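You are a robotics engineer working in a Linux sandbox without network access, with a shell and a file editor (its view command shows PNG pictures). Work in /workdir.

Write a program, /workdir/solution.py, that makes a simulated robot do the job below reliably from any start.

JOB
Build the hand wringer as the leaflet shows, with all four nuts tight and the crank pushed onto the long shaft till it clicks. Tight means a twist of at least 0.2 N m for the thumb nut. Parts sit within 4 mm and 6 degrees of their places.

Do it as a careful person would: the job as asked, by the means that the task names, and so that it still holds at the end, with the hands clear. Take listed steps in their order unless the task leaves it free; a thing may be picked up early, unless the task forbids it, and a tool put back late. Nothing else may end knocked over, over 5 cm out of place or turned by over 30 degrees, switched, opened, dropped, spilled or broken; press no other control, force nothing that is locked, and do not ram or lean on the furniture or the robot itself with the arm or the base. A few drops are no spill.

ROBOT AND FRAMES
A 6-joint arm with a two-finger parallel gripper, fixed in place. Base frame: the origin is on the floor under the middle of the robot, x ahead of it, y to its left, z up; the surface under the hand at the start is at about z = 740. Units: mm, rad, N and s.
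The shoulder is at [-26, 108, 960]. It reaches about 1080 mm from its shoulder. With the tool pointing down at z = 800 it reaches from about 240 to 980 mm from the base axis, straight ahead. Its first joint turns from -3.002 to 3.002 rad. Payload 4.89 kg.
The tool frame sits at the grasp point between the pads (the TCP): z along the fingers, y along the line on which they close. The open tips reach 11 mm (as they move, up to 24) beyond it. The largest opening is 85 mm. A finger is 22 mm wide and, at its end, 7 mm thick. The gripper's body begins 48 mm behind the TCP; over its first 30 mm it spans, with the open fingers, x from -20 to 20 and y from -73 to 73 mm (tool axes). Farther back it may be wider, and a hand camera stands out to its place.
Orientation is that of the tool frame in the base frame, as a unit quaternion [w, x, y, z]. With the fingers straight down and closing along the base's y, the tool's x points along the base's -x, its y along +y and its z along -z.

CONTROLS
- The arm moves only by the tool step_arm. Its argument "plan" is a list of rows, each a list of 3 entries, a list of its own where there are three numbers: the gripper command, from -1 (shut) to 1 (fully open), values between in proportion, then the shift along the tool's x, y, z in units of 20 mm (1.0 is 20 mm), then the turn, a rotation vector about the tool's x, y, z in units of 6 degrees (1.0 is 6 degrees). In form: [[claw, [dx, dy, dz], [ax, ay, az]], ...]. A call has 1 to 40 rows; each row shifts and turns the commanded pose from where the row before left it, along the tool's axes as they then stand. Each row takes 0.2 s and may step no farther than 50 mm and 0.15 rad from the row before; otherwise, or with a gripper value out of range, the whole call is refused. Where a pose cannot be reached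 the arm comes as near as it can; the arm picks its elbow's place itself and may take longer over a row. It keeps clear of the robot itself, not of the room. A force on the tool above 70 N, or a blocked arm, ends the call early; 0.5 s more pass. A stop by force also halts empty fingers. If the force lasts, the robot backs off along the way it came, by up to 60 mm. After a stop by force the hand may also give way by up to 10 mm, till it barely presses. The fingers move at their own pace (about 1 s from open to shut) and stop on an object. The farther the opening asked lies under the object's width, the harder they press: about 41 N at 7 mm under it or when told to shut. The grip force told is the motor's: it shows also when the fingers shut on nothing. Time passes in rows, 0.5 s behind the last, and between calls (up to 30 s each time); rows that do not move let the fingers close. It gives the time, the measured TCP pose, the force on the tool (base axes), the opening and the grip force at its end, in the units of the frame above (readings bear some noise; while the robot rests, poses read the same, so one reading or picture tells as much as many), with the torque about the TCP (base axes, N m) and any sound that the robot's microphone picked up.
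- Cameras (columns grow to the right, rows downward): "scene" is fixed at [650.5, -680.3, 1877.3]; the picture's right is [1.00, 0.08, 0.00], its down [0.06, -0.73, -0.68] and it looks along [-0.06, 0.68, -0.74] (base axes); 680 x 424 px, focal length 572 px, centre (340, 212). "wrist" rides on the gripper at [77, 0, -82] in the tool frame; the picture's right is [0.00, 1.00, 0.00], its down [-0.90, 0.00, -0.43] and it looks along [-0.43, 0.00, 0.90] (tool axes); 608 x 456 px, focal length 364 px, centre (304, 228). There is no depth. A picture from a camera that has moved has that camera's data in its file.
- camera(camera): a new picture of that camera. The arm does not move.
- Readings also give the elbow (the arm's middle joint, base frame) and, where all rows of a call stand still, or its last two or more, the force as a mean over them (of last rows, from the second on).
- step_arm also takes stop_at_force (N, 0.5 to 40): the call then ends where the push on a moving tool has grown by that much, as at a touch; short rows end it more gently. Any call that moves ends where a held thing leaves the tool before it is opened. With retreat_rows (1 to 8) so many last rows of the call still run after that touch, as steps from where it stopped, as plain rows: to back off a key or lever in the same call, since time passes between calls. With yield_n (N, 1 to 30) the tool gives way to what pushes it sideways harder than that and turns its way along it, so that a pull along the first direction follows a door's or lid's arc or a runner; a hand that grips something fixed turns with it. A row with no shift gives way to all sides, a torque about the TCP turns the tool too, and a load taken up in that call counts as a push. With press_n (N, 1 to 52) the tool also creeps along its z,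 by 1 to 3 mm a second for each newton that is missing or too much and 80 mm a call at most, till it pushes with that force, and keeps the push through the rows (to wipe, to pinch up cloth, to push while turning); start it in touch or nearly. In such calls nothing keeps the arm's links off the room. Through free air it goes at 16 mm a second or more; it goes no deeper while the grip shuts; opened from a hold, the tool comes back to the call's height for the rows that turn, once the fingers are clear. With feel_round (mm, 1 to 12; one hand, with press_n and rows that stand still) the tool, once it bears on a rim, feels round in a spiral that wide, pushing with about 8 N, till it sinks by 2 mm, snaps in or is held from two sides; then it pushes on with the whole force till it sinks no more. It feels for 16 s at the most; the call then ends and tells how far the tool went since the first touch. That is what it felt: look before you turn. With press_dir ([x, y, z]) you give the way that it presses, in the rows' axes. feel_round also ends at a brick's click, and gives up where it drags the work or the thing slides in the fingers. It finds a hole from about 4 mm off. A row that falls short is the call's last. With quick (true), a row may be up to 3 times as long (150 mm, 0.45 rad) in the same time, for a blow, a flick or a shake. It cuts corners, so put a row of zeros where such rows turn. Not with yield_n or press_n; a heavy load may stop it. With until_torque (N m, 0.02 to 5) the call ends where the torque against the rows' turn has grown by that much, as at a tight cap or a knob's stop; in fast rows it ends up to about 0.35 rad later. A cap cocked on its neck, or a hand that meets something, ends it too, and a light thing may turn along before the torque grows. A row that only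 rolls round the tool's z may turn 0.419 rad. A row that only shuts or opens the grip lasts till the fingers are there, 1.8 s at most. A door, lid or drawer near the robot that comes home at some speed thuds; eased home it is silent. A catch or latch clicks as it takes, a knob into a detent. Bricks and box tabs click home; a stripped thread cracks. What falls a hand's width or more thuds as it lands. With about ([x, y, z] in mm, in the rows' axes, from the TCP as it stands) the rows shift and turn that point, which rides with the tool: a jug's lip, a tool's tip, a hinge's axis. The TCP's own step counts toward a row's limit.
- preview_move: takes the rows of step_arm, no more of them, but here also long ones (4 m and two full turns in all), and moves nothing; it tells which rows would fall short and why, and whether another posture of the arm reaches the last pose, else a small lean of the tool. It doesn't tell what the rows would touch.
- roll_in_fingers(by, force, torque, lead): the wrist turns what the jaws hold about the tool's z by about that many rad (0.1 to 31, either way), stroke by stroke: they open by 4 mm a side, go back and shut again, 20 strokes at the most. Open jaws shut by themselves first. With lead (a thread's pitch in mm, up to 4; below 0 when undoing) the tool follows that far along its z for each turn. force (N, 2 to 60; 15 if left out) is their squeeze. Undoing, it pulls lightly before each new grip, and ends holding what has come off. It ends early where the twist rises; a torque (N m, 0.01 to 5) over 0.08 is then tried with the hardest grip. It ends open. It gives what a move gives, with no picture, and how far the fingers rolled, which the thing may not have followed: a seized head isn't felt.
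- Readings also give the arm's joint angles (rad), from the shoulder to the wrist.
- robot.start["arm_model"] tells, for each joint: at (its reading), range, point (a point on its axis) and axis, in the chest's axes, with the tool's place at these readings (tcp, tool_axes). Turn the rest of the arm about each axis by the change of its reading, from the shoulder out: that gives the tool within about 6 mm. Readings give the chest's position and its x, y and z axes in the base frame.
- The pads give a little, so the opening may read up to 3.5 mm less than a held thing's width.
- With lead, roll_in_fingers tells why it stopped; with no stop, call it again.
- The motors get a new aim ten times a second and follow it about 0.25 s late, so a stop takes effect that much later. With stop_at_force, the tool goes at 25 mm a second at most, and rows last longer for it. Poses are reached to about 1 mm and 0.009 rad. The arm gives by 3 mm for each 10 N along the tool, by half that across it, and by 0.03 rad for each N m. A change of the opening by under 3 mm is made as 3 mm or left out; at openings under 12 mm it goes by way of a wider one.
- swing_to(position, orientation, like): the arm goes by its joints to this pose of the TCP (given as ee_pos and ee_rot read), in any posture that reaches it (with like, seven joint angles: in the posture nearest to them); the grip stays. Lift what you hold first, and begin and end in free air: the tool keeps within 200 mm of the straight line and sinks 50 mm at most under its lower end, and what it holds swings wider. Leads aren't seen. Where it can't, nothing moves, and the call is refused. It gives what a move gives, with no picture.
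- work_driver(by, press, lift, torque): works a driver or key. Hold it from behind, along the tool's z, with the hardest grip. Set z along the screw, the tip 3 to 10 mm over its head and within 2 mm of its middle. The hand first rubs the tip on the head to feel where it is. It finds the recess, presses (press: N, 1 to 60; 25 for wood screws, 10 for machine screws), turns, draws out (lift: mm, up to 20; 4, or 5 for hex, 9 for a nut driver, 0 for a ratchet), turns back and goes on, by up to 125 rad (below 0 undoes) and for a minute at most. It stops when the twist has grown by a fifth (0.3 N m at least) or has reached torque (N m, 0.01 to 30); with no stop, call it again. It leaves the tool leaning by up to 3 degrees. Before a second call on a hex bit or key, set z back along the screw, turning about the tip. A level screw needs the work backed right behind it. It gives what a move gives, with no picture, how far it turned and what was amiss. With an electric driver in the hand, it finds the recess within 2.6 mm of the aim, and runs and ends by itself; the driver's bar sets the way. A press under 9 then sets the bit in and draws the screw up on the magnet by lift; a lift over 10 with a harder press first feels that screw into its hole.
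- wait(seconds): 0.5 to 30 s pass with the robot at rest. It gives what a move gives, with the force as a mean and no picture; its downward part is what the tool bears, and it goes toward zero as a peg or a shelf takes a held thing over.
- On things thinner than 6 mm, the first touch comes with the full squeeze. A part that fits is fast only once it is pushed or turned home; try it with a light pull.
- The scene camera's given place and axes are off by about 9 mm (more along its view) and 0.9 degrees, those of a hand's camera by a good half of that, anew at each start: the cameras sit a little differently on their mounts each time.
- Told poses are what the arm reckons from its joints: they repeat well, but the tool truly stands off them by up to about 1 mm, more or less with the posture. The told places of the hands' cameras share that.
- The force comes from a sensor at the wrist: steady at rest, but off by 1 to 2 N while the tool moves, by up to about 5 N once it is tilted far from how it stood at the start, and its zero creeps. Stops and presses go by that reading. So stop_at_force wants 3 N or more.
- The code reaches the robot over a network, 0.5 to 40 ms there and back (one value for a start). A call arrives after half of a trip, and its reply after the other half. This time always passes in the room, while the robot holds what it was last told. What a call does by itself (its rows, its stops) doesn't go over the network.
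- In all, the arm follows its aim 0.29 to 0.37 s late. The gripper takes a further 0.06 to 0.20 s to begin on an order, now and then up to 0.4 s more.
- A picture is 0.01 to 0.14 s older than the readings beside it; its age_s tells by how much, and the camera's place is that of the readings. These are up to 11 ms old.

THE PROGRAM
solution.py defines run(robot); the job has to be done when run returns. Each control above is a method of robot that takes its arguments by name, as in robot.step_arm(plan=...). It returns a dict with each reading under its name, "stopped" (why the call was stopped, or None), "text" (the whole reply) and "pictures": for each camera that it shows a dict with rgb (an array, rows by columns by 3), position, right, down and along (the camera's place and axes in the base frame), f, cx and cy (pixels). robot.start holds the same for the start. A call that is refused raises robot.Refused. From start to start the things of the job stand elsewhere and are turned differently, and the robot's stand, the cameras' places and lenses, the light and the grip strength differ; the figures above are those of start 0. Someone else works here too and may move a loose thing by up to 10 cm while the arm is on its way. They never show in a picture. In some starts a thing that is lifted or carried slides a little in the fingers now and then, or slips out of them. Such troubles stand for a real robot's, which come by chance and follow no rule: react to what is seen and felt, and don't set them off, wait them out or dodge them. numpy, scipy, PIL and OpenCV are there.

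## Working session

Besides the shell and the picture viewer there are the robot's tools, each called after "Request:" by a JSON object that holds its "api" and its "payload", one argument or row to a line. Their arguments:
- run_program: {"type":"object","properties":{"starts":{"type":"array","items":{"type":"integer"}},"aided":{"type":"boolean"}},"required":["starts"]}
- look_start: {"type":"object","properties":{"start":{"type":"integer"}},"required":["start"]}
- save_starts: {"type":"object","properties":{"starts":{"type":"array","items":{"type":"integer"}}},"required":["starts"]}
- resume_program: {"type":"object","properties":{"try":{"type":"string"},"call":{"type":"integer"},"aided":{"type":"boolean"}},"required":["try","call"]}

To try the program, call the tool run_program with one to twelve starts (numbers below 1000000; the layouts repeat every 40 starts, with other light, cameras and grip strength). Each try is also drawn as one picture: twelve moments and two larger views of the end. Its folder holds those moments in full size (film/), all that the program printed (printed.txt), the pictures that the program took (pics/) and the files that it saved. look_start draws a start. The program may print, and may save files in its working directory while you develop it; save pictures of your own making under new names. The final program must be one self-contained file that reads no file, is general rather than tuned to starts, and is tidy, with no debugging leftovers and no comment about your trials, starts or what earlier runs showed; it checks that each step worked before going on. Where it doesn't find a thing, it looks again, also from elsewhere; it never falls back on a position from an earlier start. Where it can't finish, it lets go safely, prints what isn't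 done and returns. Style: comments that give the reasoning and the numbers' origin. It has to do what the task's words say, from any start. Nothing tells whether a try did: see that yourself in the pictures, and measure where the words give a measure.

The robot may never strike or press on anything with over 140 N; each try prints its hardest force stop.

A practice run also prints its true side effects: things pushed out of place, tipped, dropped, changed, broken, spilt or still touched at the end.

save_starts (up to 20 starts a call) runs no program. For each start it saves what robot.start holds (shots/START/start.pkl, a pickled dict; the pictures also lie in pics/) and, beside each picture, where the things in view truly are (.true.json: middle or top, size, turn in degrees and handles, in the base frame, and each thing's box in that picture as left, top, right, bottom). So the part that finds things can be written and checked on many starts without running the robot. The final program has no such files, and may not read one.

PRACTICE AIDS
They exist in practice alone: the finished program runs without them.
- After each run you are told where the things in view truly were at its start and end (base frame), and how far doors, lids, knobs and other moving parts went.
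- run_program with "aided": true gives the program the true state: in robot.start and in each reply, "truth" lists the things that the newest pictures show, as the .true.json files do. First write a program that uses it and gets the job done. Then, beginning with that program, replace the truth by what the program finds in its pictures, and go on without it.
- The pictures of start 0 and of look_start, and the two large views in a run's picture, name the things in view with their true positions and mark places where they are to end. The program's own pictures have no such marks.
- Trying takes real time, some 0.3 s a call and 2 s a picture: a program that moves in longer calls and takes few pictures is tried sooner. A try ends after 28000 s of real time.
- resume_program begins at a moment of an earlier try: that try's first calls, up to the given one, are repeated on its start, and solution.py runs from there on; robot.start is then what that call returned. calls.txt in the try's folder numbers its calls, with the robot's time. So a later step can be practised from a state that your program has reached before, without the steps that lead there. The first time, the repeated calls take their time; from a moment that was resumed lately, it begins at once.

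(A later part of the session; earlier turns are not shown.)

```bash
cd /workdir && cat src/30_arm* src/40_vision*
```

```text
# --------------------------------------------------------------------------------------------
# The arm: kinematics, the shape of the hand, and moves
# --------------------------------------------------------------------------------------------

DOWN = turn(Y * np.pi)  # fingers down, closing along y, the camera on the -x side
FULL_OPENING = 85.0


def tip_reach(opening):
    """How far the finger tips reach beyond the TCP: they swing on 57 mm links (11 to 24 mm)."""
    return np.sqrt(57.15 ** 2 - (opening / 2 - 4.9) ** 2) - 32.6


@lru_cache(maxsize=None)
def hand_spheres(opening):
    """Spheres (x, y, z, radius) in the tool frame that fill the hand, measured in pictures."""
    half, tip = opening / 2, tip_reach(opening)
    elbow = (half + 25.5, tip - 50)  # where the outer link meets the finger
    crank = (61 + 0.04 * opening, -69 - 0.2 * opening)  # its upper end
    rows = []

    def bar(a, b, half_width, radius):
        """A link from a to b (y, z) on either side."""
        across = max(half_width - radius, 0)
        for y, z in spaced(a, b, 1.2 * radius):
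            for x in spaced([-across], [across], 1.3 * radius)[:, 0]:
                rows.extend([(x, y, z, radius), (x, -y, z, radius)])

    bar((half + 3.6, tip - 3.3), (half + 3.6, tip - 35), 11.3, 3.6)  # pad
    bar((half + 7, tip - 10), (half + 7, tip - 40), 8, 4.5)  # its backing
    bar((half + 8, tip - 45), elbow, 15, 7)
    bar(elbow, crank, 14, 7)
    bar((half + 8, tip - 45), (13, -77), 19.5, 7)  # inner link
    bar((6, -58), (55, -80), 15, 10)  # palm
    bar((6, -76), (50, -92), 16, 13)
    rows += [(x, y, -116, 14) for x, y, _ in ring((0, 0, 0), Z, 25, 12)]  # body, 75 mm across
    rows += [(0, 0, z, 41) for z in range(-140, -250, -18)]
    rows += [(*c, 10) for c in grid((-47, -39), (-8, 8), (-93, -104, -115))]  # box opposite camera
    rows += [(*c, 13) for c in grid((76, 87), (-5, 5), (-95, -107))]  # camera housing
    rows += [(x, 0, z, 9) for x, z in spaced((40, -122), (68, -110), 10)]
    return np.array(rows)


def finger_model(opening):
    """What the fingers hide from the hand camera, 1.5 mm oversize, in the tool frame."""
    half, tip = opening / 2, tip_reach(opening)
    solids = []
    for s in (-1, 1):
        solids.append(box((-12.5, 12.5), (s * (half - 0.8), s * (half + 12)),
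                          (tip + 1.5, tip - 40), "black"))
        solids.append(Solid(np.vstack([
            grid((-16, 16), (s * half, s * (half + 33)), (tip - 38, tip - 55)),
            grid((-21, 21), (s * 5, s * 72), [-75])]), "black"))
    return Model(solids)


class Kinematics:
    """Closed-form kinematics, elbow up, with the link lengths that the robot reports."""

    def __init__(self, start):
        model = start["arm_model"]
        points = np.array(model["point"]) + start["chest position"]
        self.base = points[0]
        sideways = np.array(model["axis"][1])
        self.upper = np.linalg.norm(np.cross(points[3] - points[1], sideways))
        self.fore = np.linalg.norm(points[4] - points[3])
        self.side_near = (points[4] - self.base) @ sideways
        self.side = (points[5] - self.base) @ sideways
        wrist_axis, tool_axis = np.array(model["axis"][5]), np.array(model["axis"][6])
        self.wrist = abs((points[6] - points[5]) @ wrist_axis)
        self.tool = (np.add(model["tcp"], start["chest position"]) - points[5]) @ tool_axis
        # Keep off the joint ends, the stretched elbow and the folded wrist.
        self.limits = np.array(model["range"])[[0, 1, 3, 4, 5, 6]] + (0.1, -0.1)
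        self.limits[2], self.limits[4] = (0.16, 2.6), (0.4, 2.74)

    def joints(self, T, slack=0.0):
        """Joint angles for a tool pose, or None where it is out of reach."""
        z = T[:3, 2]
        wrist = T[:3, 3] - self.tool * z - self.base
        distance = np.hypot(wrist[0], wrist[1])
        if distance < 270 - 400 * slack:  # nearer, the hand meets the robot's own stand
            return None
        pan = np.arctan2(wrist[1], wrist[0]) - np.arcsin(self.side / distance)
        out = np.array([np.cos(pan), np.sin(pan), 0])
        # The second wrist joint's axis is square to the tool's and lies in the arm's plane.
        lean = np.arctan2(z @ out, -z[2])
        link = np.cos(lean) * out + np.sin(lean) * Z
        r, h = wrist @ out - self.wrist * np.cos(lean), wrist[2] - self.wrist * np.sin(lean)
        bend = (r * r + h * h - self.upper ** 2 - self.fore ** 2) / (2 * self.upper * self.fore)
        if abs(bend) > 1 + slack:
            return None
        elbow = np.arccos(min(bend, 1))
        lift = np.arctan2(r, h) - np.arctan2(self.fore * np.sin(elbow),
                                             self.upper + self.fore * np.cos(elbow))
        q = np.array([pan, lift, elbow, lift + elbow + lean,
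                      np.arccos(np.clip(z[1] * out[0] - z[0] * out[1], -1, 1)),
                      np.arctan2(-T[:3, 1] @ -link, T[:3, 0] @ -link)])
        inside = np.all(q > self.limits[:, 0] - slack) and np.all(q < self.limits[:, 1] + slack)
        return q if inside else None

    def links(self, q):
        """The elbow, the first wrist joint, and the directions across the arm and along its end."""
        out = np.array([np.cos(q[0]), np.sin(q[0]), 0])
        across = np.array([-out[1], out[0], 0])
        upper, fore, link = (np.sin(a) * out + np.cos(a) * Z
                             for a in (q[1], q[1] + q[2], q[1] + q[2] - q[3] + np.pi / 2))
        elbow = self.base + self.upper * upper + self.side_near * across
        return elbow, elbow + self.fore * fore, across, link

    def tool_pose(self, q):
        _, wrist, across, link = self.links(q)
        z = np.cos(q[4]) * across + np.sin(q[4]) * np.cross(across, link)
        x = np.sin(q[5]) * np.cross(link, z) - np.cos(q[5]) * link
        at = wrist + (self.side - self.side_near) * across + self.wrist * link + self.tool * z
        return pose(np.c_[x, np.cross(z, x), z], at)

    def spheres(self, q):
        """Spheres that fill the forearm and the wrist, whose housings are 80 to 90 mm across."""
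        elbow, wrist, across, link = self.links(q)
        second = wrist + (self.side - self.side_near) * across
        centres = np.vstack([np.linspace(elbow, wrist, 14), np.linspace(wrist - 25 * across, second, 6),
                             np.linspace(second - 15 * link, second + (self.wrist + 12) * link, 5)])
        return np.c_[centres, np.full(len(centres), 47.0)]


class Arm:
    """Moves the tool along given poses and keeps the newest readings."""

    MAX_ROWS = 40
    NOISE = np.repeat([0.5, 0.004], 3)  # how far stiction leaves the tool off the commanded pose

    def __init__(self, robot):
        self.robot = robot
        self.kinematics = Kinematics(robot.start)
        self.read(robot.start)
        self.aim, self.doubt = self.T, np.diag(self.NOISE ** 2)  # the commanded pose, its covariance
        self.opening = self.width  # the opening that is asked for
        self.grasp = None  # the opening that was read when the fingers shut on a part
        self.heard = ""

    def read(self, reply):
        w, x, y, z = reply["ee_rot"]
        self.T = pose(Rotation.from_quat([x, y, z, w]).as_matrix(), reply["ee_pos"])
        self.force = np.array(reply.get("mean force") or reply["contact_force"], float)
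        self.torque = np.array(reply["torque"], float)
        self.width, self.stopped, self.text = reply["grip_width"], reply["stopped"], reply["text"]

    def follow(self, poses, **options):
        """One row to each pose. Returns False if a stop ended the move early."""
        for first in range(0, len(poses), self.MAX_ROWS):
            way = [self.aim] + poses[first:first + self.MAX_ROWS]
            claw = float(np.clip(2 * self.opening / FULL_OPENING - 1, -1, 1))
            steps = [inv(A) @ B for A, B in zip(way, way[1:])]
            plan = [[claw, (step[:3, 3] / 20).tolist(), (rotvec(step) / rad(6)).tolist()]
                    for step in steps]
            self.read(self.robot.step_arm(plan=plan, **options))
            self.heard += " ".join(line for line in self.text.splitlines() if "heard" in line)
            kept = self.reckon(way)
            if self.grasp and self.width < self.grasp - min(3, self.grasp / 2):
                self.grasp = None
                raise Trouble("the part has left the fingers")
            if self.stopped or not kept:
                return False
        return True

    def reckon(self, way):
        """Keeps track of the commanded pose, from which the rows count but which is not told.

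        A Kalman filter: since rows go along the tool's axes, a tenth of a degree that is reckoned
        wrongly grows to a millimetre on a long move. Returns whether the tool kept to the way.
        """
        self.aim = way[-1]
        if self.stopped:  # it is left on the line of a row, as far along as the tool got
            passed = [(blend(A, B, t), twist(A, B)) for A, B in zip(way, way[1:])
                      for t in np.linspace(0, 1, 11) if np.any(A != B)] or [(self.aim, np.zeros(6))]
            self.aim, row = min(passed, key=lambda p: np.linalg.norm(twist(p[0], self.T) / self.NOISE))
            self.doubt = self.doubt + 9 * np.outer(row, row)
        spreading = np.eye(6)
        spreading[:3, 3:] = np.cross(np.eye(3), self.aim[:3, 3] - way[0][:3, 3]).T
        self.doubt = spreading @ self.doubt @ spreading.T + np.diag((self.NOISE / 6) ** 2)
        # The arm gives by 0.3 mm for each N and by 0.03 rad for each N m.
        noise = self.NOISE + np.repeat([0.3 * np.linalg.norm(self.force),
                                        0.03 * np.linalg.norm(self.torque)], 3)
        miss, spread = twist(self.aim, self.T), self.doubt + np.diag(noise ** 2)
        if "now the measured one" in self.text or np.any(abs(miss) > 5 * np.sqrt(np.diag(spread))):
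            self.aim, self.doubt = self.T, np.diag((2 * noise) ** 2)
            return False
        gain = self.doubt @ np.linalg.inv(spread)
        step, self.doubt = gain @ miss, self.doubt - gain @ self.doubt
        self.aim = pose((turn(step[3:]) @ self.aim)[:3, :3], self.aim[:3, 3] + step[:3])
        return True

    def towards(self, T, step):
        """Poses on the straight way to T, at most step apart."""
        distance, angle = gap(self.aim, T)
        count = max(1, int(np.ceil(max(distance / step, angle / 0.1))))
        return [blend(self.aim, T, (i + 1) / count) for i in range(count)]

    def line(self, T, step=15.0, **options):
        return self.follow(self.towards(T, step) + [T, T], **options)

    def set_opening(self, opening):
        self.opening, self.grasp = opening, None
        self.follow([self.aim])

    def rest(self, rows=3):
        """Stands still, which gives the force as a mean."""
        self.follow([self.aim] * rows)
# --------------------------------------------------------------------------------------------
# Pictures
# --------------------------------------------------------------------------------------------

def sample(image, pixels, outside=0.0):
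    """Bilinear values of an image at pixels given as (..., column and row)."""
    pixels = np.asarray(pixels, np.float32)
    count = pixels[..., 0].size
    width = 1024  # cv2.remap wants a map of moderate sides
    padded = np.zeros(((count // width + 1) * width, 2), np.float32)
    padded[:count] = pixels.reshape(-1, 2)
    values = cv2.remap(image, padded.reshape(-1, width, 2), None, cv2.INTER_LINEAR,
                       borderValue=(outside,) * 3)
    return values.reshape(-1, *image.shape[2:])[:count].reshape(pixels.shape[:-1] + image.shape[2:])


def blur(image, sigma):
    return cv2.GaussianBlur(np.asarray(image, np.float32), (0, 0), sigma)


# Each paint's range of redness, yellowness and lightness (see View.colours). The limits lie midway
# between the clusters that the parts form in pictures, in light and in shade.
PAINTS = {
    "green": lambda red, yellow, light: (red < -0.15) & (yellow > -0.08),
    "red": lambda red, yellow, light: red > 0.68,
    "brass": lambda red, yellow, light: (red < 0.68) & (yellow > 0.45 + 0.6 * red),
    "tan": lambda red, yellow, light: ((red > -0.06) & (yellow > 0.13) & (yellow < 0.45 + 0.6 * red)
                                       & (red < 0.5 * yellow + 0.03) & (light > -0.7)),
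    "brown": lambda red, yellow, light: ((red > 0.13) & (red < 0.68) & (red > 0.5 * yellow + 0.03)
                                         & (light < 0)),
    "white": lambda red, yellow, light: (abs(red) < 0.15) & (yellow < 0.13) & (light > 0.1),
    "cream": lambda red, yellow, light: ((abs(red - 0.03) < 0.08) & (abs(yellow - 0.19) < 0.16)
                                         & (light > 0.17 - 1.5 * yellow)),
    "grey": lambda red, yellow, light: (red > -0.15) & (yellow < -0.045 - 0.15 * light) & (light < -0.2),
}
HOLED = {"tan": "lower block", "white": "middle block", "brown": "upper block", "red": "buffer",
         "green": "top bar", "brass": "nut"}


class Mount:
    """How the hand camera truly sits, relative to its told pose."""

    def __init__(self):
        self.error = np.eye(4)


class View:
    """A picture with its camera; for the hand camera also the tool's pose and opening."""

    def __init__(self, picture, mount=None, tool=None, opening=None):
        self.rgb = np.asarray(picture["rgb"], np.uint8)
        self.size = self.rgb.shape[1::-1]
        self.focal = picture["f"]
        self.centre = np.array([picture["cx"], picture["cy"]]) - 0.5  # counted in pixel centres
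        u, _, vt = np.linalg.svd(np.c_[picture["right"], picture["down"], picture["along"]])
        self.told = pose(u @ vt, picture["position"])
        self.mount, self.tool, self.opening = mount or Mount(), tool, opening
        self.masks = {}

    @property
    def camera(self):
        return self.told @ self.mount.error

    @property
    def eye(self):
        return self.camera[:3, 3]

    def project(self, points):
        """Pixels and depths of points."""
        local = carry(inv(self.camera), points)
        depth = np.maximum(local[..., 2], 1.0)
        return local[..., :2] / depth[..., None] * self.focal + self.centre, depth

    def on_level(self, pixels, z):
        """Where the rays through these pixels meet the height z."""
        offsets = (np.asarray(pixels, float) - self.centre) / self.focal
        rays = np.concatenate([offsets, np.ones_like(offsets[..., :1])], -1) @ self.camera[:3, :3].T
        return self.eye + rays * ((z - self.eye[2]) / np.minimum(rays[..., 2], -1e-3))[..., None]

    def outline(self, model, T):
        """The pixels that a model at T covers."""
        covered = np.zeros(self.size[::-1], np.uint8)
        for solid in model.solids:
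            pixels, depth = self.project(carry(T, solid.points))
            if np.sum(depth > 8) >= 3:
                corners = np.clip(pixels[depth > 8], -2e4, 2e4) * 16
                cv2.fillConvexPoly(covered, cv2.convexHull(corners.astype(np.int32)), 1, shift=4)
        return covered > 0

    @cached_property
    def free(self):
        """1 where the picture shows something other than the fingers."""
        free = np.ones(self.size[::-1], np.float32)
        if self.tool is not None:
            free[self.outline(finger_model(self.opening), self.tool)] = 0
        free[:2], free[-2:], free[:, :2], free[:, -2:] = 0, 0, 0, 0
        return free

    def sees(self, points, others=()):
        """Which points are in the picture and not behind the fingers or one of the other things."""
        pixels, depth = self.project(points)
        seen = (sample(self.free, pixels) > 0.99) & (depth > 20)
        for thing in others:
            back = inv(thing.T)
            seen[seen] = ~thing.model.hides(carry(back, points[seen]), carry(back, self.eye))
        return seen

    @cached_property
    def tones(self):
        """The picture on a scale where edges in dark and in bright parts count about alike."""
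        return np.log(blur(self.rgb, 0.7) + 40)

    @cached_property
    def colours(self):
        """Redness, yellowness and lightness as log ratios, each counted from the grey table's."""
        r, g, b = np.moveaxis(np.log(blur(self.rgb, 0.8) + 8), -1, 0)
        colours = np.dstack([r - g, g - b, np.maximum(r, g)])
        some = colours[::4, ::4].reshape(-1, 3)
        pale = some[(abs(some[:, 0] - 0.04) < 0.13) & (abs(some[:, 1] - 0.07) < 0.2)]
        if len(pale) < 200:
            pale = some
        return colours - np.median(pale[pale[:, 2] >= np.percentile(pale[:, 2], 50)], axis=0)

    def mask(self, paint):
        """1 where the picture has this paint's colour. "line" stands for any fine, sharp detail."""
        if paint not in self.masks:
            if paint == "line":
                shade = self.tones.mean(2)
                detail = blur(abs(shade - blur(shade, 1.5)), 1.2)
                self.masks[paint] = np.clip((detail - 1.5 * np.median(detail)) / 0.015, 0, 1)
            else:
                self.masks[paint] = np.float32(PAINTS[paint](*np.moveaxis(self.colours, -1, 0)))
        return self.masks[paint]

    @cached_property
    def holes(self):
        """Dark ellipses: rows of column, row, long radius and short radius."""
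        value = blur(self.rgb.max(2), 0.7)
        found = []
        for level in (16, 22, 30, 40, 55, 75, 100, 130):
            count, labels, stats, centres = cv2.connectedComponentsWithStats(np.uint8(value < level))
            for i in range(1, count):
                x, y, w, h, area = stats[i]
                if not 10 <= area <= 2000 or min(x, y, self.size[0] - x - w, self.size[1] - y - h) < 3:
                    continue
                if any(np.hypot(*(centres[i] - hole[:2])) < hole[2] for hole in found):
                    continue
                spread = np.cov(np.nonzero(labels[y:y + h, x:x + w] == i)[::-1]) + np.eye(2) / 12
                squares, axes = np.linalg.eigh(spread)
                filled = area / (4 * np.pi * np.sqrt(squares.prod()))
                if squares[0] > 0.2 * squares[1] and filled > 0.93:
                    hole = trace_ellipse(value, centres[i], 2 * axes * np.sqrt(squares))
                    found += [] if hole is None else [hole]
        return np.array(found).reshape(-1, 4)

    @cached_property
    def marks(self):
        """(kind, pixel) of each hole, named after the paint around it."""
        found = []
        for column, row, long, short in self.holes:
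            around = ring((column, row, 0), Z, 0.8 * (long + short), 16)[:, :2]
            shares = {kind: sample(self.mask(paint) * self.free, around).mean()
                      for paint, kind in HOLED.items()}
            kind = max(shares, key=shares.get)
            if shares[kind] > 0.45:
                found.append((kind, np.array([column, row])))
        return found


def trace_ellipse(value, centre, axes):
    """Follows the rim of a dark spot to a fraction of a pixel; None if it is no clean ellipse."""
    spokes = ring((0, 0, 0), Z, 1, 32)[:, :2] @ axes.T
    radii = np.linalg.norm(spokes, axis=1)[:, None]
    steps = np.arange(-2, 0.8 * radii.max() + 3, 0.25)
    profiles = sample(value, centre + unit(spokes)[:, None] * (radii + steps)[..., None])
    steps = steps[2:-2]
    rise = (profiles[:, 4:] - profiles[:, :-4]) * (steps < 0.6 * radii + 2)
    if np.percentile(rise.max(1), 15) < 4:
        return None
    near_peak = abs(steps - steps[rise.argmax(1)][:, None]) <= 1.5
    weights = np.clip(rise - 0.6 * rise.max(1, keepdims=True), 0, None) * near_peak + 1e-9
    rim = centre + unit(spokes) * (radii + (weights @ steps / weights.sum(1))[:, None])
    middle, sides, angle = cv2.fitEllipse(rim.astype(np.float32))
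    radii = np.maximum(np.array(sides) / 2, 0.1)
    local = (rim - middle) @ turn(Z * rad(angle))[:2, :2]
    misfit = (np.linalg.norm(local / radii, axis=1) - 1) * np.sqrt(radii.prod())
    if not np.sqrt(np.mean(misfit ** 2)) < 0.25 + 0.02 * radii.max():
        return None
    return np.r_[middle, radii.max(), radii.min()]
```

```bash
cd /workdir && cat src/45_finding* src/50_plan*
```

```text
# --------------------------------------------------------------------------------------------
# Finding things
# --------------------------------------------------------------------------------------------

def calibrate(views, mount):
    """Sets the camera's mount so that all views see each hole in one place.

    Returns the table's height and the misfit that is left, which is infinite if too few holes
    were seen twice. The priors are the task's figures: some 6 mm and 0.6 degrees.
    """
    marks = [(n, kind, pixel) for n, view in enumerate(views) for kind, pixel in view.marks]
    if len(marks) < 20:
        return TABLE_Z, np.inf
    number, kinds = np.array([m[0] for m in marks]), np.array([m[1] for m in marks])
    rays = np.array([np.r_[(pixel - views[n].centre) / views[n].focal, 1] for n, _, pixel in marks])
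    told = np.array([view.told for view in views])[number]
    heights = np.array([HEIGHT[kind] for kind in kinds])
    spread = np.array([6, 6, 6, 0.012, 0.012, 0.012, 1.0])

    def places(p):
        cameras = told @ shift(p[:3]) @ turn(p[3:6])
        sights = np.einsum("nij,nj->ni", cameras[:, :3, :3], rays)
        ranges = (TABLE_Z + p[6] + heights - cameras[:, 2, 3]) / np.minimum(sights[:, 2], -0.1)
        return cameras[:, :2, 3] + sights[:, :2] * ranges[:, None], ranges

    p = np.zeros(7)
    for gate in (35.0, 15.0, 6.0, 3.0):
        points, ranges = places(p)
        apart = np.linalg.norm(points[:, None] - points, axis=2)
        apart[(kinds[:, None] != kinds) | (number[:, None] == number)] = np.inf
        pairs = np.array([(i, j) for i, j in zip(*np.nonzero(np.triu(apart < gate)))
                          if apart[i, j] == apart[i, number == number[j]].min()
                          == apart[j, number == number[i]].min()])
        if len(pairs) < 25:
            return TABLE_Z, np.inf
        # Half a pixel in each view, and the arm's own error, which differs with the posture.
        noise = np.hypot(np.hypot(*ranges[pairs].T) / 700, 0.4)[:, None]

        def misfit(scaled):
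            points = places(scaled * spread)[0]
            return np.r_[((points[pairs[:, 0]] - points[pairs[:, 1]]) / noise).ravel(), scaled]

        result = least_squares(misfit, p / spread, loss="soft_l1", f_scale=1.0)
        p = result.x * spread
    mount.error = shift(p[:3]) @ turn(p[3:6])
    return TABLE_Z + p[6], np.sqrt(np.mean(result.fun ** 2))


class Contour:
    """The edges of a model that one view should show, and the edges that it does show near them."""

    def __init__(self, model, T, view, others, reach):
        place, direction, first, second, weight, paint = model.edges
        eye = carry(inv(T), view.eye)
        sight = unit(eye - place)
        a, b = (first * sight).sum(1), (second * sight).sum(1)
        crease = (a > 0.1) & (b > 0.1) & ((first * second).sum(1) < 0.85)
        keep = np.where(paint == "hole", a > 0.25, (a * b < 0) | crease)
        keep &= abs((direction * sight).sum(1)) < 0.95
        keep[keep] = view.sees(carry(T, place[keep]), others)
        keep[keep] = ~model.hides(place[keep], eye)
        self.view, self.place = view, place[keep]
        self.weight = (weight * np.where(crease & (paint != "hole"), 0.5, 1.0))[keep]
        if not keep.any():
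            return
        self.pixels, depth = view.project(carry(T, self.place))
        along = unit(view.project(carry(T, self.place + 0.1 * direction[keep]))[0] - self.pixels)
        self.normal = along[:, ::-1] * (1, -1)
        self.scale = view.focal / depth  # pixels for a millimetre
        span = min(2.2 * reach * self.scale.max() + 4, 70)
        steps = np.arange(-span, span, 0.5)
        across = self.pixels[:, None] + self.normal[:, None] * steps[:, None]
        profile = sum(sample(view.tones, across + side * along[:, None]) for side in (-1, 0, 1)) / 3
        rise = np.linalg.norm(profile[:, 2:] - profile[:, :-2], axis=2)
        free = sample(view.free, across) > 0.99
        before, at, after = rise[:, :-2], rise[:, 1:-1], rise[:, 2:]
        peak = (at >= before) & (at > after) & free[:, 4:] & free[:, :-4]
        # Grain gives steps of up to 0.02; from 0.15 on, an edge is beyond doubt.
        self.strength = np.clip((at - 0.02) / 0.13, 0, 1) * peak
        self.offset = steps[2:-2] + 0.25 * (before - after) / np.minimum(before - 2 * at + after, -1e-6)
        best = np.argsort(-self.strength / (1 + abs(steps[2:-2]) / span), axis=1)[:, :6]
        self.strength, self.offset = (np.take_along_axis(values, best, 1)
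                                      for values in (self.strength, self.offset))

    def moved(self, T):
        """How far each sample has gone along its normal, in pixels, with the model at T."""
        return ((self.view.project(carry(T, self.place))[0] - self.pixels) * self.normal).sum(1)

    def pull(self, T, reach):
        """Each sample's way to the edges within about reach (mm), and how sure that is."""
        way = self.offset - self.moved(T)[:, None]
        width = np.hypot(reach * self.scale, 0.8)[:, None]
        weights = self.strength * np.exp(-0.5 * (way / width) ** 2)
        total = weights.sum(1) + 1e-9
        return (weights * way).sum(1) / total, total / (total + 0.15)

    def slopes(self, T):
        """Pixels along the normals for a small shift and turn of the model in its own axes."""
        back = inv(self.view.camera) @ T
        local = carry(back, self.place)
        gradient = np.c_[self.normal, -(self.normal * local[:, :2]).sum(1) / local[:, 2]]
        gradient = (gradient * self.view.focal / local[:, 2:]) @ back[:3, :3]
        return np.c_[gradient, np.cross(self.place, gradient)]


ON_TABLE = (10, 10, 0, 0, 0, 0.2)  # how freely a fit may shift and turn a thing, in its own axes


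def fit(model, T, views, others=(), reach=3.0, freedom=ON_TABLE, axes=np.eye(4)):
    """Pulls a model onto the edges in the views. Returns its pose and the share of edges found.

    freedom holds the spread to expect along and about the axes (a pose in the model's frame).
    """
    R, origin = axes[:3, :3], axes[:3, 3]
    basis = np.block([[R, np.cross(origin, R.T).T], [np.zeros((3, 3)), R]]) * np.array(freedom)
    state = np.zeros(6)
    for stage in (reach, reach / 3, 0.25):
        contours = [Contour(model, T, view, others, stage) for view in views]
        contours = [contour for contour in contours if len(contour.place)]
        if not contours:
            return T, 0.0
        for width in stage * np.array([1, 1, 0.8, 0.6, 0.45, 0.35]):
            matrix, vector = np.eye(6), -state
            for contour in contours:
                way, sure = contour.pull(T, width)
                slopes = contour.slopes(T) @ basis
                # Neighbouring samples err alike, so each counts as if it were 2 pixels off.
                weighted = slopes.T * sure * contour.weight / 4
                matrix, vector = matrix + weighted @ slopes, vector + weighted @ way
            step = np.linalg.solve(matrix, vector)
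            state, move = state + step, basis @ step
            T = T @ shift(move[:3]) @ turn(move[3:])
    found = sum(contour.pull(T, 0.25)[1] @ contour.weight for contour in contours)
    return T, found / (sum(contour.weight.sum() for contour in contours) + 3)


def painted(model, T, views, others=()):
    """The share of a model's visible skin that has its paint; None if hardly any of it is seen."""
    points, normals, paints = (values[::1 + len(model.skin[0]) // 1200] for values in model.skin)
    right = seen = 0
    for view in views:
        eye = carry(inv(T), view.eye)
        # The white sides turn as grey as the table, so only faces that look up count.
        keep = ((normals * unit(eye - points)).sum(1) > 0.25) & (normals @ T[2, :3] > 0.3)
        keep &= np.isin(paints, list(PAINTS))
        keep[keep] = view.sees(carry(T, points[keep]), others)
        keep[keep] = ~model.hides(points[keep], eye)
        for paint in set(paints[keep]):
            pixels = view.project(carry(T, points[keep & (paints == paint)]))[0]
            right, seen = right + sample(view.mask(paint), pixels).sum(), seen + len(pixels)
    return right / seen if seen >= 8 else None


def probes_of(model, rest):
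    """Spots (point, paint, weight) where a model in this resting pose has its paints, and spots
    9 mm around it where it has not."""
    points, normals, paints = model.skin
    points = carry(rest, points)
    up = (normals @ rest[2, :3] > 0.5) & np.isin(paints, list(PAINTS) + ["line"])
    lo, hi = points.min(0) - 12, points.max(0) + 12
    around = grid(np.arange(lo[0], hi[0], 3), np.arange(lo[1], hi[1], 3))
    around = around[abs(cKDTree(points[:, :2]).query(around)[0] - 9) < 1.5]
    distance, nearest = cKDTree(points[up, :2]).query(around)
    around, nearest = around[distance < 16], nearest[distance < 16]
    generator, probes = np.random.default_rng(0), []
    for spots, names, sign in ((points[up], paints[up], 1),
                               (np.c_[around, points[up][nearest, 2]], paints[up][nearest], -0.7)):
        chosen = generator.permutation(len(spots))[:90]
        probes += [(spots[i], names[i], sign / len(chosen)) for i in chosen]
    return probes


def leaflet_probes():
    """The frames of the leaflet's panels, and the calm just outside the card."""
    along, up = np.arange(-195, 196, 15), np.arange(19, 272, 22)
    lines = np.vstack([grid(along, PANEL_ROWS), grid(PANEL_COLUMNS, up)])
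    calm = np.vstack([grid(along, [-16]), grid((-230, 230), up)])
    return [(X * x + LEAFLET_UP * slant, "line", weight / len(spots))
            for spots, weight in ((lines, 1), (calm, -0.5)) for x, slant in spots]


def sweep(probes, views, known, area, yaws, count, cell=5.0):
    """Tries the probes at each place and yaw in an area; returns the best poses with their scores.

    The area is a pose on the table with half the length and half the width of a rectangle.
    """
    origin, spans = area[0], (np.array(area[1:]) / cell).astype(int)
    margin = int(max(np.hypot(*point[:2]) for point, _, _ in probes) / cell) + 2
    xs, ys = (np.arange(-span - margin, span + margin + 1) * cell for span in spans)
    floor = carry(origin, grid(xs, ys, [0]))
    layers, frees = {}, [view.free.copy() for view in views]
    for view, free in zip(views, frees):  # what is already explained does not count
        for thing in known:
            free[cv2.dilate(np.uint8(view.outline(thing.model, thing.T)), np.ones((5, 5))) > 0] = 0

    def layer(paint, height):
        """How much of the paint the views show at this height, as a map."""
        key = paint, round(height / 6) * 6
        if key not in layers:
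            total, seen = 0, 0.3
            for view, free in zip(views, frees):
                pixels = view.project(floor + Z * key[1])[0]
                counts = sample(free, pixels)
                total, seen = total + counts * sample(view.mask(paint), pixels), seen + counts
            layers[key] = (total / seen).reshape(len(xs), len(ys))
        return layers[key]

    length, width = 2 * spans + 1
    scores = np.zeros((len(yaws), length, width), np.float32)
    for score, yaw in zip(scores, yaws):
        rotation = turn(Z * yaw)[:2, :2]
        for point, paint, weight in probes:
            i, j = np.round(rotation @ point[:2] / cell).astype(int) + margin
            score += np.float32(weight) * layer(paint, point[2])[i:i + length, j:j + width]
    best = []
    for _ in range(count):
        k, i, j = np.unravel_index(scores.argmax(), scores.shape)
        best.append((origin @ flat(xs[i + margin], ys[j + margin], 0, yaws[k]), scores[k, i, j]))
        near, alike = int(30 / cell), np.cos(yaws - yaws[k]) > np.cos(rad(25))
        scores[alike, max(i - near, 0):i + near + 1, max(j - near, 0):j + near + 1] = -1
    return best


def from_holes(kind, views, table):
    """Poses that would explain the holes that the views show in parts of this kind."""
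    spots = []
    for view in views:
        for pixel in [pixel for name, pixel in view.marks if name == kind]:
            spot = view.on_level(pixel, table + HEIGHT[kind])
            if all(np.linalg.norm(spot - other) > 3 for other in spots):
                spots.append(spot)
    if kind in ("nut", "buffer"):
        return [flat(x, y, table, 0) for x, y, _ in spots]
    poses = []
    for a, b in itertools.combinations(spots, 2):
        if abs(np.linalg.norm(b - a) - 2 * STUD_Y) < 3:
            pair = flat(*(a + b)[:2] / 2, table, np.arctan2(*(b - a)[1::-1]))
            poses += [pair] if kind in BLOCKS else [pair @ flat(0, s * STUD_X, 0, np.pi / 2)
                                                    for s in (-1, 1)]
    return poses
# --------------------------------------------------------------------------------------------
# Keeping clear
# --------------------------------------------------------------------------------------------

class Room:
    """The things that a move has to keep clear of, and the part that the fingers hold."""

    FAR = 30.0  # clearances beyond this are not told apart

    def __init__(self, kinematics, things, table, floor=None):
        """floor: a height to keep the whole hand above."""
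        self.kinematics, self.table, self.floor = kinematics, table, floor
        skins = [carry(thing.T, thing.model.skin[0]) for thing in things]
        self.tree = cKDTree(np.vstack(skins + [np.zeros((1, 3))]), balanced_tree=False)
        self.hand = hand_spheres(FULL_OPENING)

    def using(self, opening, load=None, in_hand=None):
        """The same room for a hand with this opening, and with a model at a pose in the tool frame."""
        room = copy.copy(self)
        room.hand = hand_spheres(round(opening))
        if load is not None:
            points = carry(in_hand, load.skin[0])
            points = points[np.unique(np.round(points / 6), axis=0, return_index=True)[1]]
            room.hand = np.vstack([room.hand, np.c_[points, np.full(len(points), 1.0)]])
        return room

    def distance(self, spheres):
        """The least gap between the spheres and the things."""
        gaps = [self.FAR]
        for group in (spheres[spheres[:, 3] < 16], spheres[spheres[:, 3] >= 16]):
            if len(group):
                reach = self.FAR + group[:, 3].max()
                gaps.append((self.tree.query(group[:, :3], distance_upper_bound=reach)[0]
                             - group[:, 3]).min())
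        return min(gaps)

    def clearance(self, T, slack=0.0):
        """The least gap at this tool pose; far below zero where it is out of reach."""
        q = self.kinematics.joints(T, slack)
        if q is None:
            return -1000.0
        spheres = np.vstack([np.c_[carry(T, self.hand[:, :3]), self.hand[:, 3]],
                             self.kinematics.spheres(q)])
        above = spheres[:, 2] - spheres[:, 3] - (self.floor or self.table)
        # Pads and load work right at the table, whose height is known far better than a thing's place.
        above[spheres[:, 3] < 5] += 10
        return min(above.min(), self.distance(spheres))

    def raised(self, T, height):
        """The pose lifted to a height, and drawn towards the base as far as the reach demands."""
        lifted = shift(Z * max(height - T[2, 3], 0)) @ T
        inwards = unit((self.kinematics.base - T[:3, 3]) * (1, 1, 0))
        for drawn in range(0, 300, 15):
            if self.kinematics.joints(shift(inwards * drawn) @ lifted) is not None:
                return shift(inwards * drawn) @ lifted
        return lifted

    def leg(self, A, B, step):
        """Poses from A to B, slow at both ends so that the lagging arm cuts no corner."""
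        distance, angle = gap(A, B)
        if distance < 0.5 and angle < 0.005:
            return []
        qa, qb = (self.kinematics.joints(T, slack=0.09) for T in (A, B))
        if qa is None or qb is None:
            return None
        for bowed in (False, True):  # straight if the reach allows, else as the joints go
            count = int(max(distance / step, abs(qb - qa).max() / 0.12)) + 1
            while True:
                speeds = np.r_[0.35, 0.7, np.ones(count - 1), 0.7, 0.35]
                poses = [A]
                for t in np.cumsum(speeds) / speeds.sum():
                    T = self.kinematics.tool_pose(qa + t * (qb - qa))
                    poses.append(T if bowed else pose(T[:3, :3], blend(A, B, t)[:3, 3]))
                steps = np.array([gap(a, b) for a, b in zip(poses, poses[1:])])
                if steps[:, 0].max() < step + 1 and steps[:, 1].max() < 0.14:
                    break
                count += 1 + count // 5
            if all(self.kinematics.joints(T, slack=0.05) is not None for T in poses[1:]):
                return poses[1:-1] + [B]
        return None

    def route(self, A, B, step=45.0):
        """Poses of a clear way from A to B, or None."""
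        ends = [self.clearance(T, slack=0.09) for T in (A, B)]

        def clear(poses, margin):
            for before, T in zip([A] + poses, poses):
                distance, angle = gap(before, T)
                count = int((distance + 150 * angle) / 22) + 1
                for between in (blend(before, T, (i + 1) / count) for i in range(count)):
                    # Near its ends the way cannot be clearer than they are.
                    need = min([margin] + [end - 1 + 0.1 * gap(between, E)[0]
                                           for end, E in zip(ends, (A, B))])
                    if self.clearance(between, slack=0.09) < need:
                        return False
            return True

        def ways():
            yield []
            top = max(A[2, 3], B[2, 3])
            for height in [top] + [h for h in self.table + np.arange(130, 460, 40) if h > top]:
                yield [self.raised(A, height), self.raised(B, height)]
            generator = np.random.default_rng(0)
            for _ in range(40):  # detours at random
                yield [self.raised(shift(generator.normal(0, 40, 3) * (1, 1, 0)) @ T,
                                   self.table + generator.uniform(200, 450)) for T in (A, B)]

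        for margin in (18.0, 8.0):
            for vias in ways():
                legs = [self.leg(a, b, step) for a, b in zip([A] + vias, vias + [B])]
                if all(leg is not None for leg in legs) and clear(sum(legs, []), margin):
                    return sum(legs, [])
        return None
```

```bash
cd /workdir && cat src/60_bench* src/70_holds* src/80_choose*
```

```text
# --------------------------------------------------------------------------------------------
# The bench: what is where, and the looking that keeps this true
# --------------------------------------------------------------------------------------------

# Where the survey looks, in the frame's axes: x, y and the heading of the view (0: to the back).
# Different headings turn the camera about, which is what shows the error of its mount.
SURVEY = [(0, -60, 0), (-330, -60, 0), (-180, -120, -75), (-220, 230, 0), (40, 60, -130),
          (330, -120, 0), (330, 130, 0), (250, -40, 80)]
SECOND_SURVEY = [(-450, -150, 40), (-100, -250, 0), (200, -260, 0), (520, -150, 0), (500, 120, 40),
                 (150, 230, 30), (-60, 150, 60), (-350, 120, -40), (0, 0, 90)]
FOUND = 0.55  # share of edges: true fits have 0.6 to 0.85, false ones stay under 0.55
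ALL_ROUND = np.arange(0, 2 * np.pi, rad(4))


def upright(T):
    """The base frame's axes at the origin of a pose, as a pose in that one's frame."""
    return pose(T[:3, :3].T, (0, 0, 0))


class Bench:
    def __init__(self, robot):
        self.robot, self.arm, self.mount = robot, Arm(robot), Mount()
        self.table, self.things, self.frame = TABLE_Z, [], None
        self.held, self.in_hand = None, None  # the thing in the fingers, its pose in the tool frame
        self.floor = TABLE_Z + 290  # above the leaflet, the tallest thing, until all is located
        self.first_view = View(robot.start["pictures"]["wrist"], self.mount, self.arm.T,
                               self.arm.width)
        self.lens = inv(self.arm.T) @ self.first_view.told

    def others(self, *things):
        return [thing for thing in self.things if thing not in things]

    def loose(self, kind):
        return [thing for thing in self.things if thing.loose and thing.kind == kind]

    def missing(self):
        """The kinds of which a part is not accounted for."""
        return [kind for kind, count in KIT.items()
                if sum(thing.kind == kind for thing in self.things) < count]

    def room(self, *without):
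        return Room(self.arm.kinematics, self.others(self.held, *without), self.table, self.floor)

    def go(self, T):
        """Moves to a pose on a clear way."""
        arm = self.arm
        room = self.room().using(max(arm.width, arm.opening), self.held and self.held.model,
                                 self.in_hand)
        way = room.route(arm.aim, T, step=32.0 if self.held else 45.0)
        if way is None:
            raise Trouble("there is no clear way")
        if not arm.follow(way + [T, T]):
            raise Trouble(f"a move ended early ({arm.stopped or 'out of reach'})")

    def picture(self):
        picture = self.robot.camera(camera="wrist")["pictures"]["wrist"]
        if self.held:
            self.held.T = self.arm.T @ self.in_hand
        return View(picture, self.mount, self.arm.T, self.arm.width)

    def look_at(self, target, heading, distance=430):
        """A picture of a spot, as near to this heading and as steep as the reach allows."""
        room = self.room().using(self.arm.opening)
        choices = itertools.product((0, 20, -20, 40, -40, 70, -70, 100, -100), (75, 65, 55, 45),
                                    (0, 40, 90))
        for aside, steep, back in sorted(choices, key=lambda c: abs(c[0]) / 20 - c[1] / 10 + c[2] / 50):
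            bearing = turn(Z * (heading + rad(aside)))[:3, :3]
            along, right = bearing @ (np.cos(rad(steep)), 0, -np.sin(rad(steep))), bearing[:, 1]
            T = pose(np.c_[right, np.cross(along, right), along],
                     target - along * (distance + back)) @ inv(self.lens)
            if room.clearance(T) > (0 if self.floor else 20):
                try:
                    self.go(T)
                    return [self.picture()]
                except Trouble:
                    continue
        return []

    def look_round(self, F, spots):
        return [view for x, y, heading in spots
                for view in self.look_at(carry(F, (x, y, 0)), yaw_of(F) + rad(90 + heading))]

    def facing_robot(self, F):
        """The frame is the same from both sides but for its label, which faces the worker."""
        return F if F[:3, 1] @ (F[:3, 3] - self.arm.kinematics.base) > 0 else F @ turn(Z * np.pi)

    def survey(self):
        """Calibrates the camera and locates everything."""
        # The scene camera is good to some 25 mm: enough to tell where to look.
        scene, frame = View(self.robot.start["pictures"]["scene"]), MODELS["frame"]
        probes = probes_of(frame, np.eye(4))
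        F = self.facing_robot(sweep(probes, [scene], [], (flat(550, 0, TABLE_Z, 0), 450, 900),
                                    ALL_ROUND[:45], 1, cell=8.0)[0][0])
        self.arm.opening = FULL_OPENING
        views = [self.first_view]
        for spots in (SURVEY, SECOND_SURVEY):
            views += self.look_round(F, spots)
            self.table, misfit = calibrate(views, self.mount)
            if misfit < 1 and self.take_stock(views, flat(*F[:2, 3], self.table, yaw_of(F))):
                break
        if self.frame is None or not any(thing.kind == "leaflet" for thing in self.things):
            raise Trouble("the frame or the leaflet is not found")
        self.floor = None
        # The table is convex, so all that lies between the things is table.
        self.table_top = ConvexHull(np.vstack([carry(thing.T, thing.model.corners)[:, :2]
                                               for thing in self.things if thing.kind != "leaflet"]))

    def take_stock(self, views, F):
        """Lists all things afresh from the survey's views. Returns whether none is missing."""
        self.things, self.frame = [], None
        for kind in HOLED.values():  # first, since the green bar would mislead the frame's search
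            self.adopt(kind, from_holes(kind, views, self.table), views)
        poses = sweep(probes_of(MODELS["frame"], np.eye(4)), views, self.things, (F, 120, 120),
                      rad(np.arange(-20, 21, 2)), 3)
        if not self.adopt("frame", [T for T, _ in poses], views, reach=5):
            return False
        self.frame = self.things[-1]
        self.search(views, self.work_area())
        self.things += [Thing("cradle", flat(*roller.T[:2, 3], self.table, yaw_of(roller.T)))
                        for kind in ROLLERS for roller in self.loose(kind)]
        poses = sweep(leaflet_probes(), views, self.things,
                      (self.frame.T @ shift((-50, 240, 0)), 550, 170), rad(np.arange(-45, 46, 2)), 5)
        return self.adopt("leaflet", [T for T, _ in poses], views, reach=6) and not self.missing()

    def work_area(self):
        """All of the table that the arm can reach."""
        return self.frame.T @ shift((50, -20, 0)), 640, 360

    def adopt(self, kind, poses, views, reach=2.0):
        """Fits a kind's model from each pose and lists the best fits that are good enough."""
        model, tall = MODELS[kind], [thing for thing in self.things if not thing.loose]
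        fits = [fit(model, T, views, tall, reach, axes=upright(T)) for T in poses]
        count = len(self.things)
        for T, score in sorted(fits, key=lambda found: -found[1]):
            thing = Thing(kind, T)
            if score < FOUND or sum(other.kind == kind for other in self.things) >= KIT.get(kind, 1):
                break
            paint = painted(model, T, views, tall)
            if (paint is None or paint > 0.4) and not any(
                    thing.overlaps(other) for other in self.others(self.held) if other.kind != "cradle"):
                self.things.append(thing)
        return len(self.things) > count

    def search(self, views, area):
        """Looks for the missing parts in an area of the views."""
        for kind in self.missing():
            if kind in HOLED.values():
                self.adopt(kind, from_holes(kind, views, self.table), views)
        for kind in sorted(self.missing(), key=lambda kind: kind == "pan"):  # it has only its lines
            poses = [T @ rest for rest in RESTS.get(kind, [np.eye(4)])
                     for T, score in sweep(probes_of(MODELS[kind], rest), views, self.things, area,
                                           ALL_ROUND, 5) if score > 0.25]
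            self.adopt(kind, poses, views, reach=5)

    def review(self, views):
        """Checks the loose things that the views show: refines them, or strikes them off."""
        for thing in [thing for thing in self.others(self.held) if thing.loose]:
            others, points = self.others(thing), carry(thing.T, thing.model.skin[0][::7])
            if max(view.sees(points, others).mean() for view in views) > 0.45:
                T, score = fit(thing.model, thing.T, views, others, 2.0, axes=upright(thing.T))
                paint = painted(thing.model, T, views, others)
                if score > FOUND - 0.1 and (paint is None or paint > 0.3):
                    thing.T = T
                else:
                    self.things.remove(thing)

    def find_again(self, spot):
        """Looks for the missing parts around a spot, then from other sides, then everywhere."""
        self.arm.opening = FULL_OPENING
        spot = np.r_[spot[:2], self.table]
        outwards = np.arctan2(*(spot - self.arm.kinematics.base)[1::-1])
        views = []
        for headings in ((0,), (75, -75)):
            for heading in headings:
                views += self.look_at(spot, outwards + rad(heading), 380)
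            if views:
                self.review(views)
                self.search(views, (shift(spot), 220, 220))
                if not self.missing():
                    return
        for spots in (SURVEY, SECOND_SURVEY):
            views += self.look_round(self.frame.T, spots)
            self.review(views)
            self.search(views, self.work_area())
            if not self.missing():
                return
# --------------------------------------------------------------------------------------------
# Ways to hold the parts, and their places
# --------------------------------------------------------------------------------------------

PINCH = 6.0  # the pads bear on a part about this far behind their tips
HALF_TURN = turn(Z * np.pi)
# Leaning outwards gains some 4 mm of reach for each degree.
LEANS = rad([0] + [sign * angle for angle in (6, 12, 20, 30, 40, 50, 60) for sign in (1, -1)])


class Hold:
    """The tool's pose in a part's frame, for a grip at a spot with the pads closing along across."""

    def __init__(self, spot, across, width, lean=0.0, ground=0.0, cost=0.0, spare=16.0, down=-Z):
        """ground: what lies under the pads, as a height against down. spare: extra opening."""
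        rotation = np.c_[np.cross(across, down), across, down] @ turn(Y * lean)[:3, :3]
        # The lowest corner of the 22 mm wide pads stays 2.5 mm off the ground.
        lowest = -down @ spot - PINCH * np.cos(lean) - 11 * abs(np.sin(lean))
        spot = spot - down * max(ground + 2.5 - lowest, 0)
        self.T = pose(rotation, spot - rotation[:, 2] * (tip_reach(width) - PINCH))
        self.width, self.opening = width, min(width + spare, FULL_OPENING)
        self.lean, self.across, self.cost = lean, across, cost + abs(lean)


def holds_on(kind):
    """Yields (a turn of the part that leaves its shape as it is, a hold on the part so turned)."""
    same = np.eye(4)
    for lean in LEANS:
        if kind in ("nut", "buffer"):
            width = 25.5 if kind == "nut" else 22.0
            for spare, cost in ((16, 0), (8, 0.15)):
                hold = Hold(Z * 10, Y, width, lean, cost=cost, spare=spare)
                for yaw in np.arange(0, 2 * np.pi, rad(15)):
                    yield turn(Z * yaw), hold
        for side in (1, -1):
            if kind in BLOCKS:
                # The high grip passes over the frame's plate where a block lies close to it.
                for z, cost in ((max(HEIGHT[kind] - 16, 10.5), 0), (HEIGHT[kind] - 1, 0.25)):
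                    # A leaning hand grips off the middle, so that its palm stays between the studs.
                    along = -side * np.clip(75 * np.tan(lean), -14, 14)
                    for spare, tight in ((16, 0), (7, 0.1)):
                        yield same, Hold(X * along + Z * z, side * Y, 20, lean, cost=cost + tight,
                                         spare=spare)
                    for along in (-27, 27):
                        yield same, Hold(X * along + Z * z, side * Y, 20, lean, cost=cost + 0.4, spare=9)
                    yield same, Hold(Z * z, side * X, 72, lean, cost=cost + 0.2)
            elif kind in ROLLERS:
                # Off the middle towards the camera's end, so that the camera sees that end.
                for roll in rad([0, 10, -10, 20, -20]):
                    yield turn(X * roll), Hold(-side * 14 * X - 6 * Z, side * Y, 44, lean, -22,
                                               abs(roll), spare=14)
            elif kind == "top bar":
                for along, cost in ((32, 0), (0, 0.3), (-32, 0.6), (60, 0.7), (-60, 0.9)):
                    yield same, Hold(-side * along * X + 8.5 * Z, side * Y, 30.5, lean, cost=cost)
            elif kind == "pan":
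                for across, wall, cost in ((Y, 48.5, 0), (X, 78.5, 0.2)):
                    for which in (1, -1):
                        yield same, Hold(which * wall * across + 14 * Z, side * across, 3.0, lean,
                                         3.5, cost, spare=20)
            elif kind == "crank":  # it may lie on either side; by the hub, or by the arm's middle
                for way in (1, -1):
                    for spot, across, width, cost in ((X * 7.5, Z, 21.6, 0),
                                                      ((23.75, 0, -33), X, CRANK_PLATE, 0.2)):
                        yield same, Hold(np.array(spot), way * across, width, lean, -10.8, cost,
                                         spare=12, down=side * Y)


HOLDS = {kind: list(holds_on(kind)) for kind in KIT}


class Place:
    """Where a part belongs and how it gets there, in the frame's axes."""

    def __init__(self, name, kind, x=0.0, y=0.0):
        self.name, self.kind, self.thing = name, kind, None
        self.T = flat(x, y, LEVEL[kind], np.pi / 2 if kind in BLOCKS else 0)
        self.axis = X if kind == "crank" else Z  # heights over the seat count along it
        # The heights at which the part may catch, and where its way in begins: clear of the studs,
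        # but for the pan, which goes in between them, and the crank, which has to leave the shaft's
        # end in view.
        tips, shoulder = STUD_TOP - LEVEL[kind], SHOULDER - LEVEL[kind]
        self.ledges = {"pan": [], "buffer": [PIN_HEIGHT], "nut": [tips], "crank": [BORE_DEPTH],
                       **dict.fromkeys(ROLLERS, [])}.get(kind, [tips, shoulder])
        self.above = {"pan": 75, "crank": BORE_DEPTH + 25,
                      **dict.fromkeys(ROLLERS, tips + 22)}.get(kind, tips + 16)
        self.turned = 0.0  # how far a nut has been screwed down

    def poses(self, F):
        """All the poses in the base frame that come to the same."""
        steps = {"drive roller": 1, "nut": 12, "crank": 36}.get(self.kind, 2)
        first = turn(Z * np.pi / 2) if self.kind == "buffer" else np.eye(4)  # pads between the studs
        return [F @ self.T @ first @ turn(self.axis * 2 * np.pi * i / steps) for i in range(steps)]

    def suits(self, hold):
        """Whether the part can be put in with this hold at all."""
        if self.kind in BLOCKS:  # only a nearly upright hand over the middle fits between the studs
            palm = carry(hold.T, -Z * 63)
            return abs(hold.lean) < rad(13) and abs(hold.across[1]) == 1 and abs(palm[0]) < 4
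        if self.kind == "crank":  # by the hub, with the camera on the handle's side
            return hold.T[0, 0] > 0.9 and hold.across[0] == 0
        return self.kind not in ("buffer", "nut") or abs(hold.lean) < rad(21)


def leaflet_order():
    """Steps 2 to 10 of the leaflet; step 1 is the frame, which stands ready."""
    def pair(kind):
        return [Place(f"{name} {kind}", kind, x) for name, x in (("left", -STUD_X), ("right", STUD_X))]

    # The nuts go on crosswise, so that the bar comes down level.
    nuts = [Place(f"{row} {side} nut", "nut", x * STUD_X, y * STUD_Y) for row, side, x, y in (
        ("back", "left", -1, 1), ("front", "right", 1, -1), ("back", "right", 1, 1),
        ("front", "left", -1, -1))]
    return [Place("drip pan", "pan"), *pair("lower block"), Place("drive roller", "drive roller"),
            *pair("middle block"), Place("pressure roller", "pressure roller"), *pair("upper block"),
            *pair("buffer"), Place("top bar", "top bar"), *nuts,
            Place("crank", "crank", SHAFT_END - BORE_DEPTH)]
# --------------------------------------------------------------------------------------------
# Choosing a hold
# --------------------------------------------------------------------------------------------

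STAND_OFF = 75.0  # from this far back the camera sees a whole block past the fingers
STUD_ROOM = 78.0  # the studs pass beside the fingers up to here behind the TCP


def up(T, height, axis=Z):
    return shift(axis * height) @ T


def back(T, distance):
    return T @ shift(-Z * distance)


class Planner(Bench):
    def __init__(self, robot):
        super().__init__(robot)
        self.places = leaflet_order()

    def can_take(self, room, T, hold):
        """Whether the hand gets to this grip on a part at T, and away with the part."""
        grip = T @ hold.T
        if self.arm.kinematics.joints(grip) is None:
            return False
        opened, shut = room.using(hold.opening), room.using(hold.width)
        return (all(opened.clearance(back(grip, d)) > 1.5 + d / 12 for d in (0, 15, 35, STAND_OFF))
                and all(shut.clearance(up(grip, d)) > 1.5 for d in (0, 15, 35)))

    def axis_of(self, place):
        return self.frame.T[:3, :3] @ place.axis

    def lowest(self, place, tool):
        """How far above its seat a part is let go."""
        if place.kind in BLOCKS:  # lower down, the studs would meet the hand
            return max(self.table + STUD_TOP - STUD_ROOM - tool[2, 3], 0.0)
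        return THREAD + 4.5 if place.kind == "nut" else 0.0  # a nut finds its thread best by itself

    def way_out(self, place, tool):
        """Where the hand goes from a part that it has put in."""
        return back(tool, 35) if place.kind == "crank" else up(tool, place.above)

    def can_put(self, room, place, tool, leeway=0.0):
        """Whether the hand gets in to this pose, in which the part is seated, and out again."""
        # The blocks' guide is the studs themselves; the hand passes them by a millimetre or two.
        need = (-2 if place.kind in BLOCKS else 2.5) - leeway
        return (all(room.clearance(up(tool, h, self.axis_of(place)), leeway / 40) > need
                    for h in np.linspace(self.lowest(place, tool), place.above, 5))
                and room.clearance(self.way_out(place, tool), leeway / 40) > 5 - leeway)

    def goal_for(self, room, place, hold):
        """The pose of the place that the hand best reaches with this hold, or None."""
        if not place.suits(hold):
            return None
        room = room.using(hold.width + 8)
        goals = [goal for goal in place.poses(self.frame.T) if self.can_put(room, place, goal @ hold.T)]

        def cost(goal):  # the wrist little turned; the crank's arm hanging as low as may be
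            return 0.1 * abs(self.arm.kinematics.joints(goal @ hold.T, 0.2)[5]) - goal[2, 2]

        return min(goals, key=cost, default=None)

    def options(self, things):
        """(thing, its pose, hold) for all holds in reach: upright ones first, and those that
        turn the wrist least."""
        kinematics, options = self.arm.kinematics, []
        for thing in things:
            for turned, hold in HOLDS[thing.kind]:
                q = kinematics.joints(thing.T @ turned @ hold.T)
                if q is not None:
                    options.append((hold.cost + 0.03 * abs(q[5]), (thing, thing.T @ turned, hold)))
        return [option for _, option in sorted(options, key=lambda option: option[0])]

    def plan(self, place):
        """(thing, its pose, hold, goal) to bring a part straight to a place, or None."""
        room = lru_cache(maxsize=None)(self.room)
        goal = lru_cache(maxsize=None)(lambda thing, hold: self.goal_for(room(thing), place, hold))
        for thing, T, hold in self.options(self.loose(place.kind)):
            if (place.suits(hold) and self.can_take(room(thing), T, hold)
                    and goal(thing, hold) is not None):
                return thing, T, hold, goal(thing, hold)
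        return None

    def stack_before(self, place):
        """The parts that are still to go in ahead of a place, as they will sit."""
        return [Thing(other.kind, self.frame.T @ other.T)
                for other in self.places[:self.places.index(place)] if other.thing is None]

    def stranded(self):
        """Yields (thing, place) for the parts that the growing stack would put out of reach."""
        fixed = [thing for thing in self.things if not thing.loose]
        for kind, place in {place.kind: place for place in self.places}.items():
            room = Room(self.arm.kinematics, fixed + self.stack_before(place), self.table)
            for thing in self.loose(kind):
                if not any(self.can_take(room, T, hold) for _, T, hold in self.options([thing])):
                    yield thing, place

    def plan_move(self, thing, place):
        """(thing, its pose, hold, spot) to move a part to where its place's hold gets at it, or None."""
        room = self.room(thing)
        later = Room(self.arm.kinematics, self.others(thing) + self.stack_before(place), self.table)
        fits = lru_cache(maxsize=None)(lambda hold: self.goal_for(later, place, hold) is not None)
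        wanted = sorted(((turned, hold) for turned, hold in HOLDS[thing.kind]
                         if hold.cost < 0.6 and fits(hold)), key=lambda pair: pair[1].cost)
        handy = lru_cache(maxsize=None)(lambda i: any(
            self.can_take(later, spots[i] @ turned, hold) for turned, hold in wanted[:24]))
        spots = list(self.free_spots(later, thing)) if wanted else []
        takeable = (option for option in self.options([thing]) if self.can_take(room, *option[1:]))
        for _, T, hold in itertools.islice(takeable, 12):
            for i, spot in enumerate(spots):
                spot = spot @ inv(thing.T) @ T
                if self.can_take(room, spot, hold) and handy(i):
                    return thing, T, hold, spot
        return None

    def free_spots(self, room, thing):
        """Yields poses of a thing on the table with room all round, the roomiest in reach first."""
        spots = carry(self.frame.T, grid(np.arange(-450, 550, 25), np.arange(-320, 240, 25), [0]))
        edges = self.table_top.equations

        def inside(points):
            return -(points[:, :2] @ edges[:, :2].T + edges[:, 2]).max(1)

        spare = np.minimum(room.tree.query(spots + Z * 10)[0], inside(spots) + 40)
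        out = np.linalg.norm((spots - self.arm.kinematics.base)[:, :2], axis=1)
        cost = np.maximum(abs(out - 620) - 120, 0) / 4 - np.minimum(spare, thing.model.size + 70)
        resting = shift((*-thing.middle[:2], -carry(thing.T, thing.model.corners)[:, 2].min())) @ thing.T
        for i in np.argsort(cost)[:80]:
            for yaw in np.arange(0, 2 * np.pi, rad(30)):
                spot = flat(*spots[i], yaw) @ resting
                skin = carry(spot, thing.model.skin[0][::5])
                if inside(skin).min() > 0 and room.tree.query(skin, distance_upper_bound=20)[0].min() > 15:
                    yield spot
```

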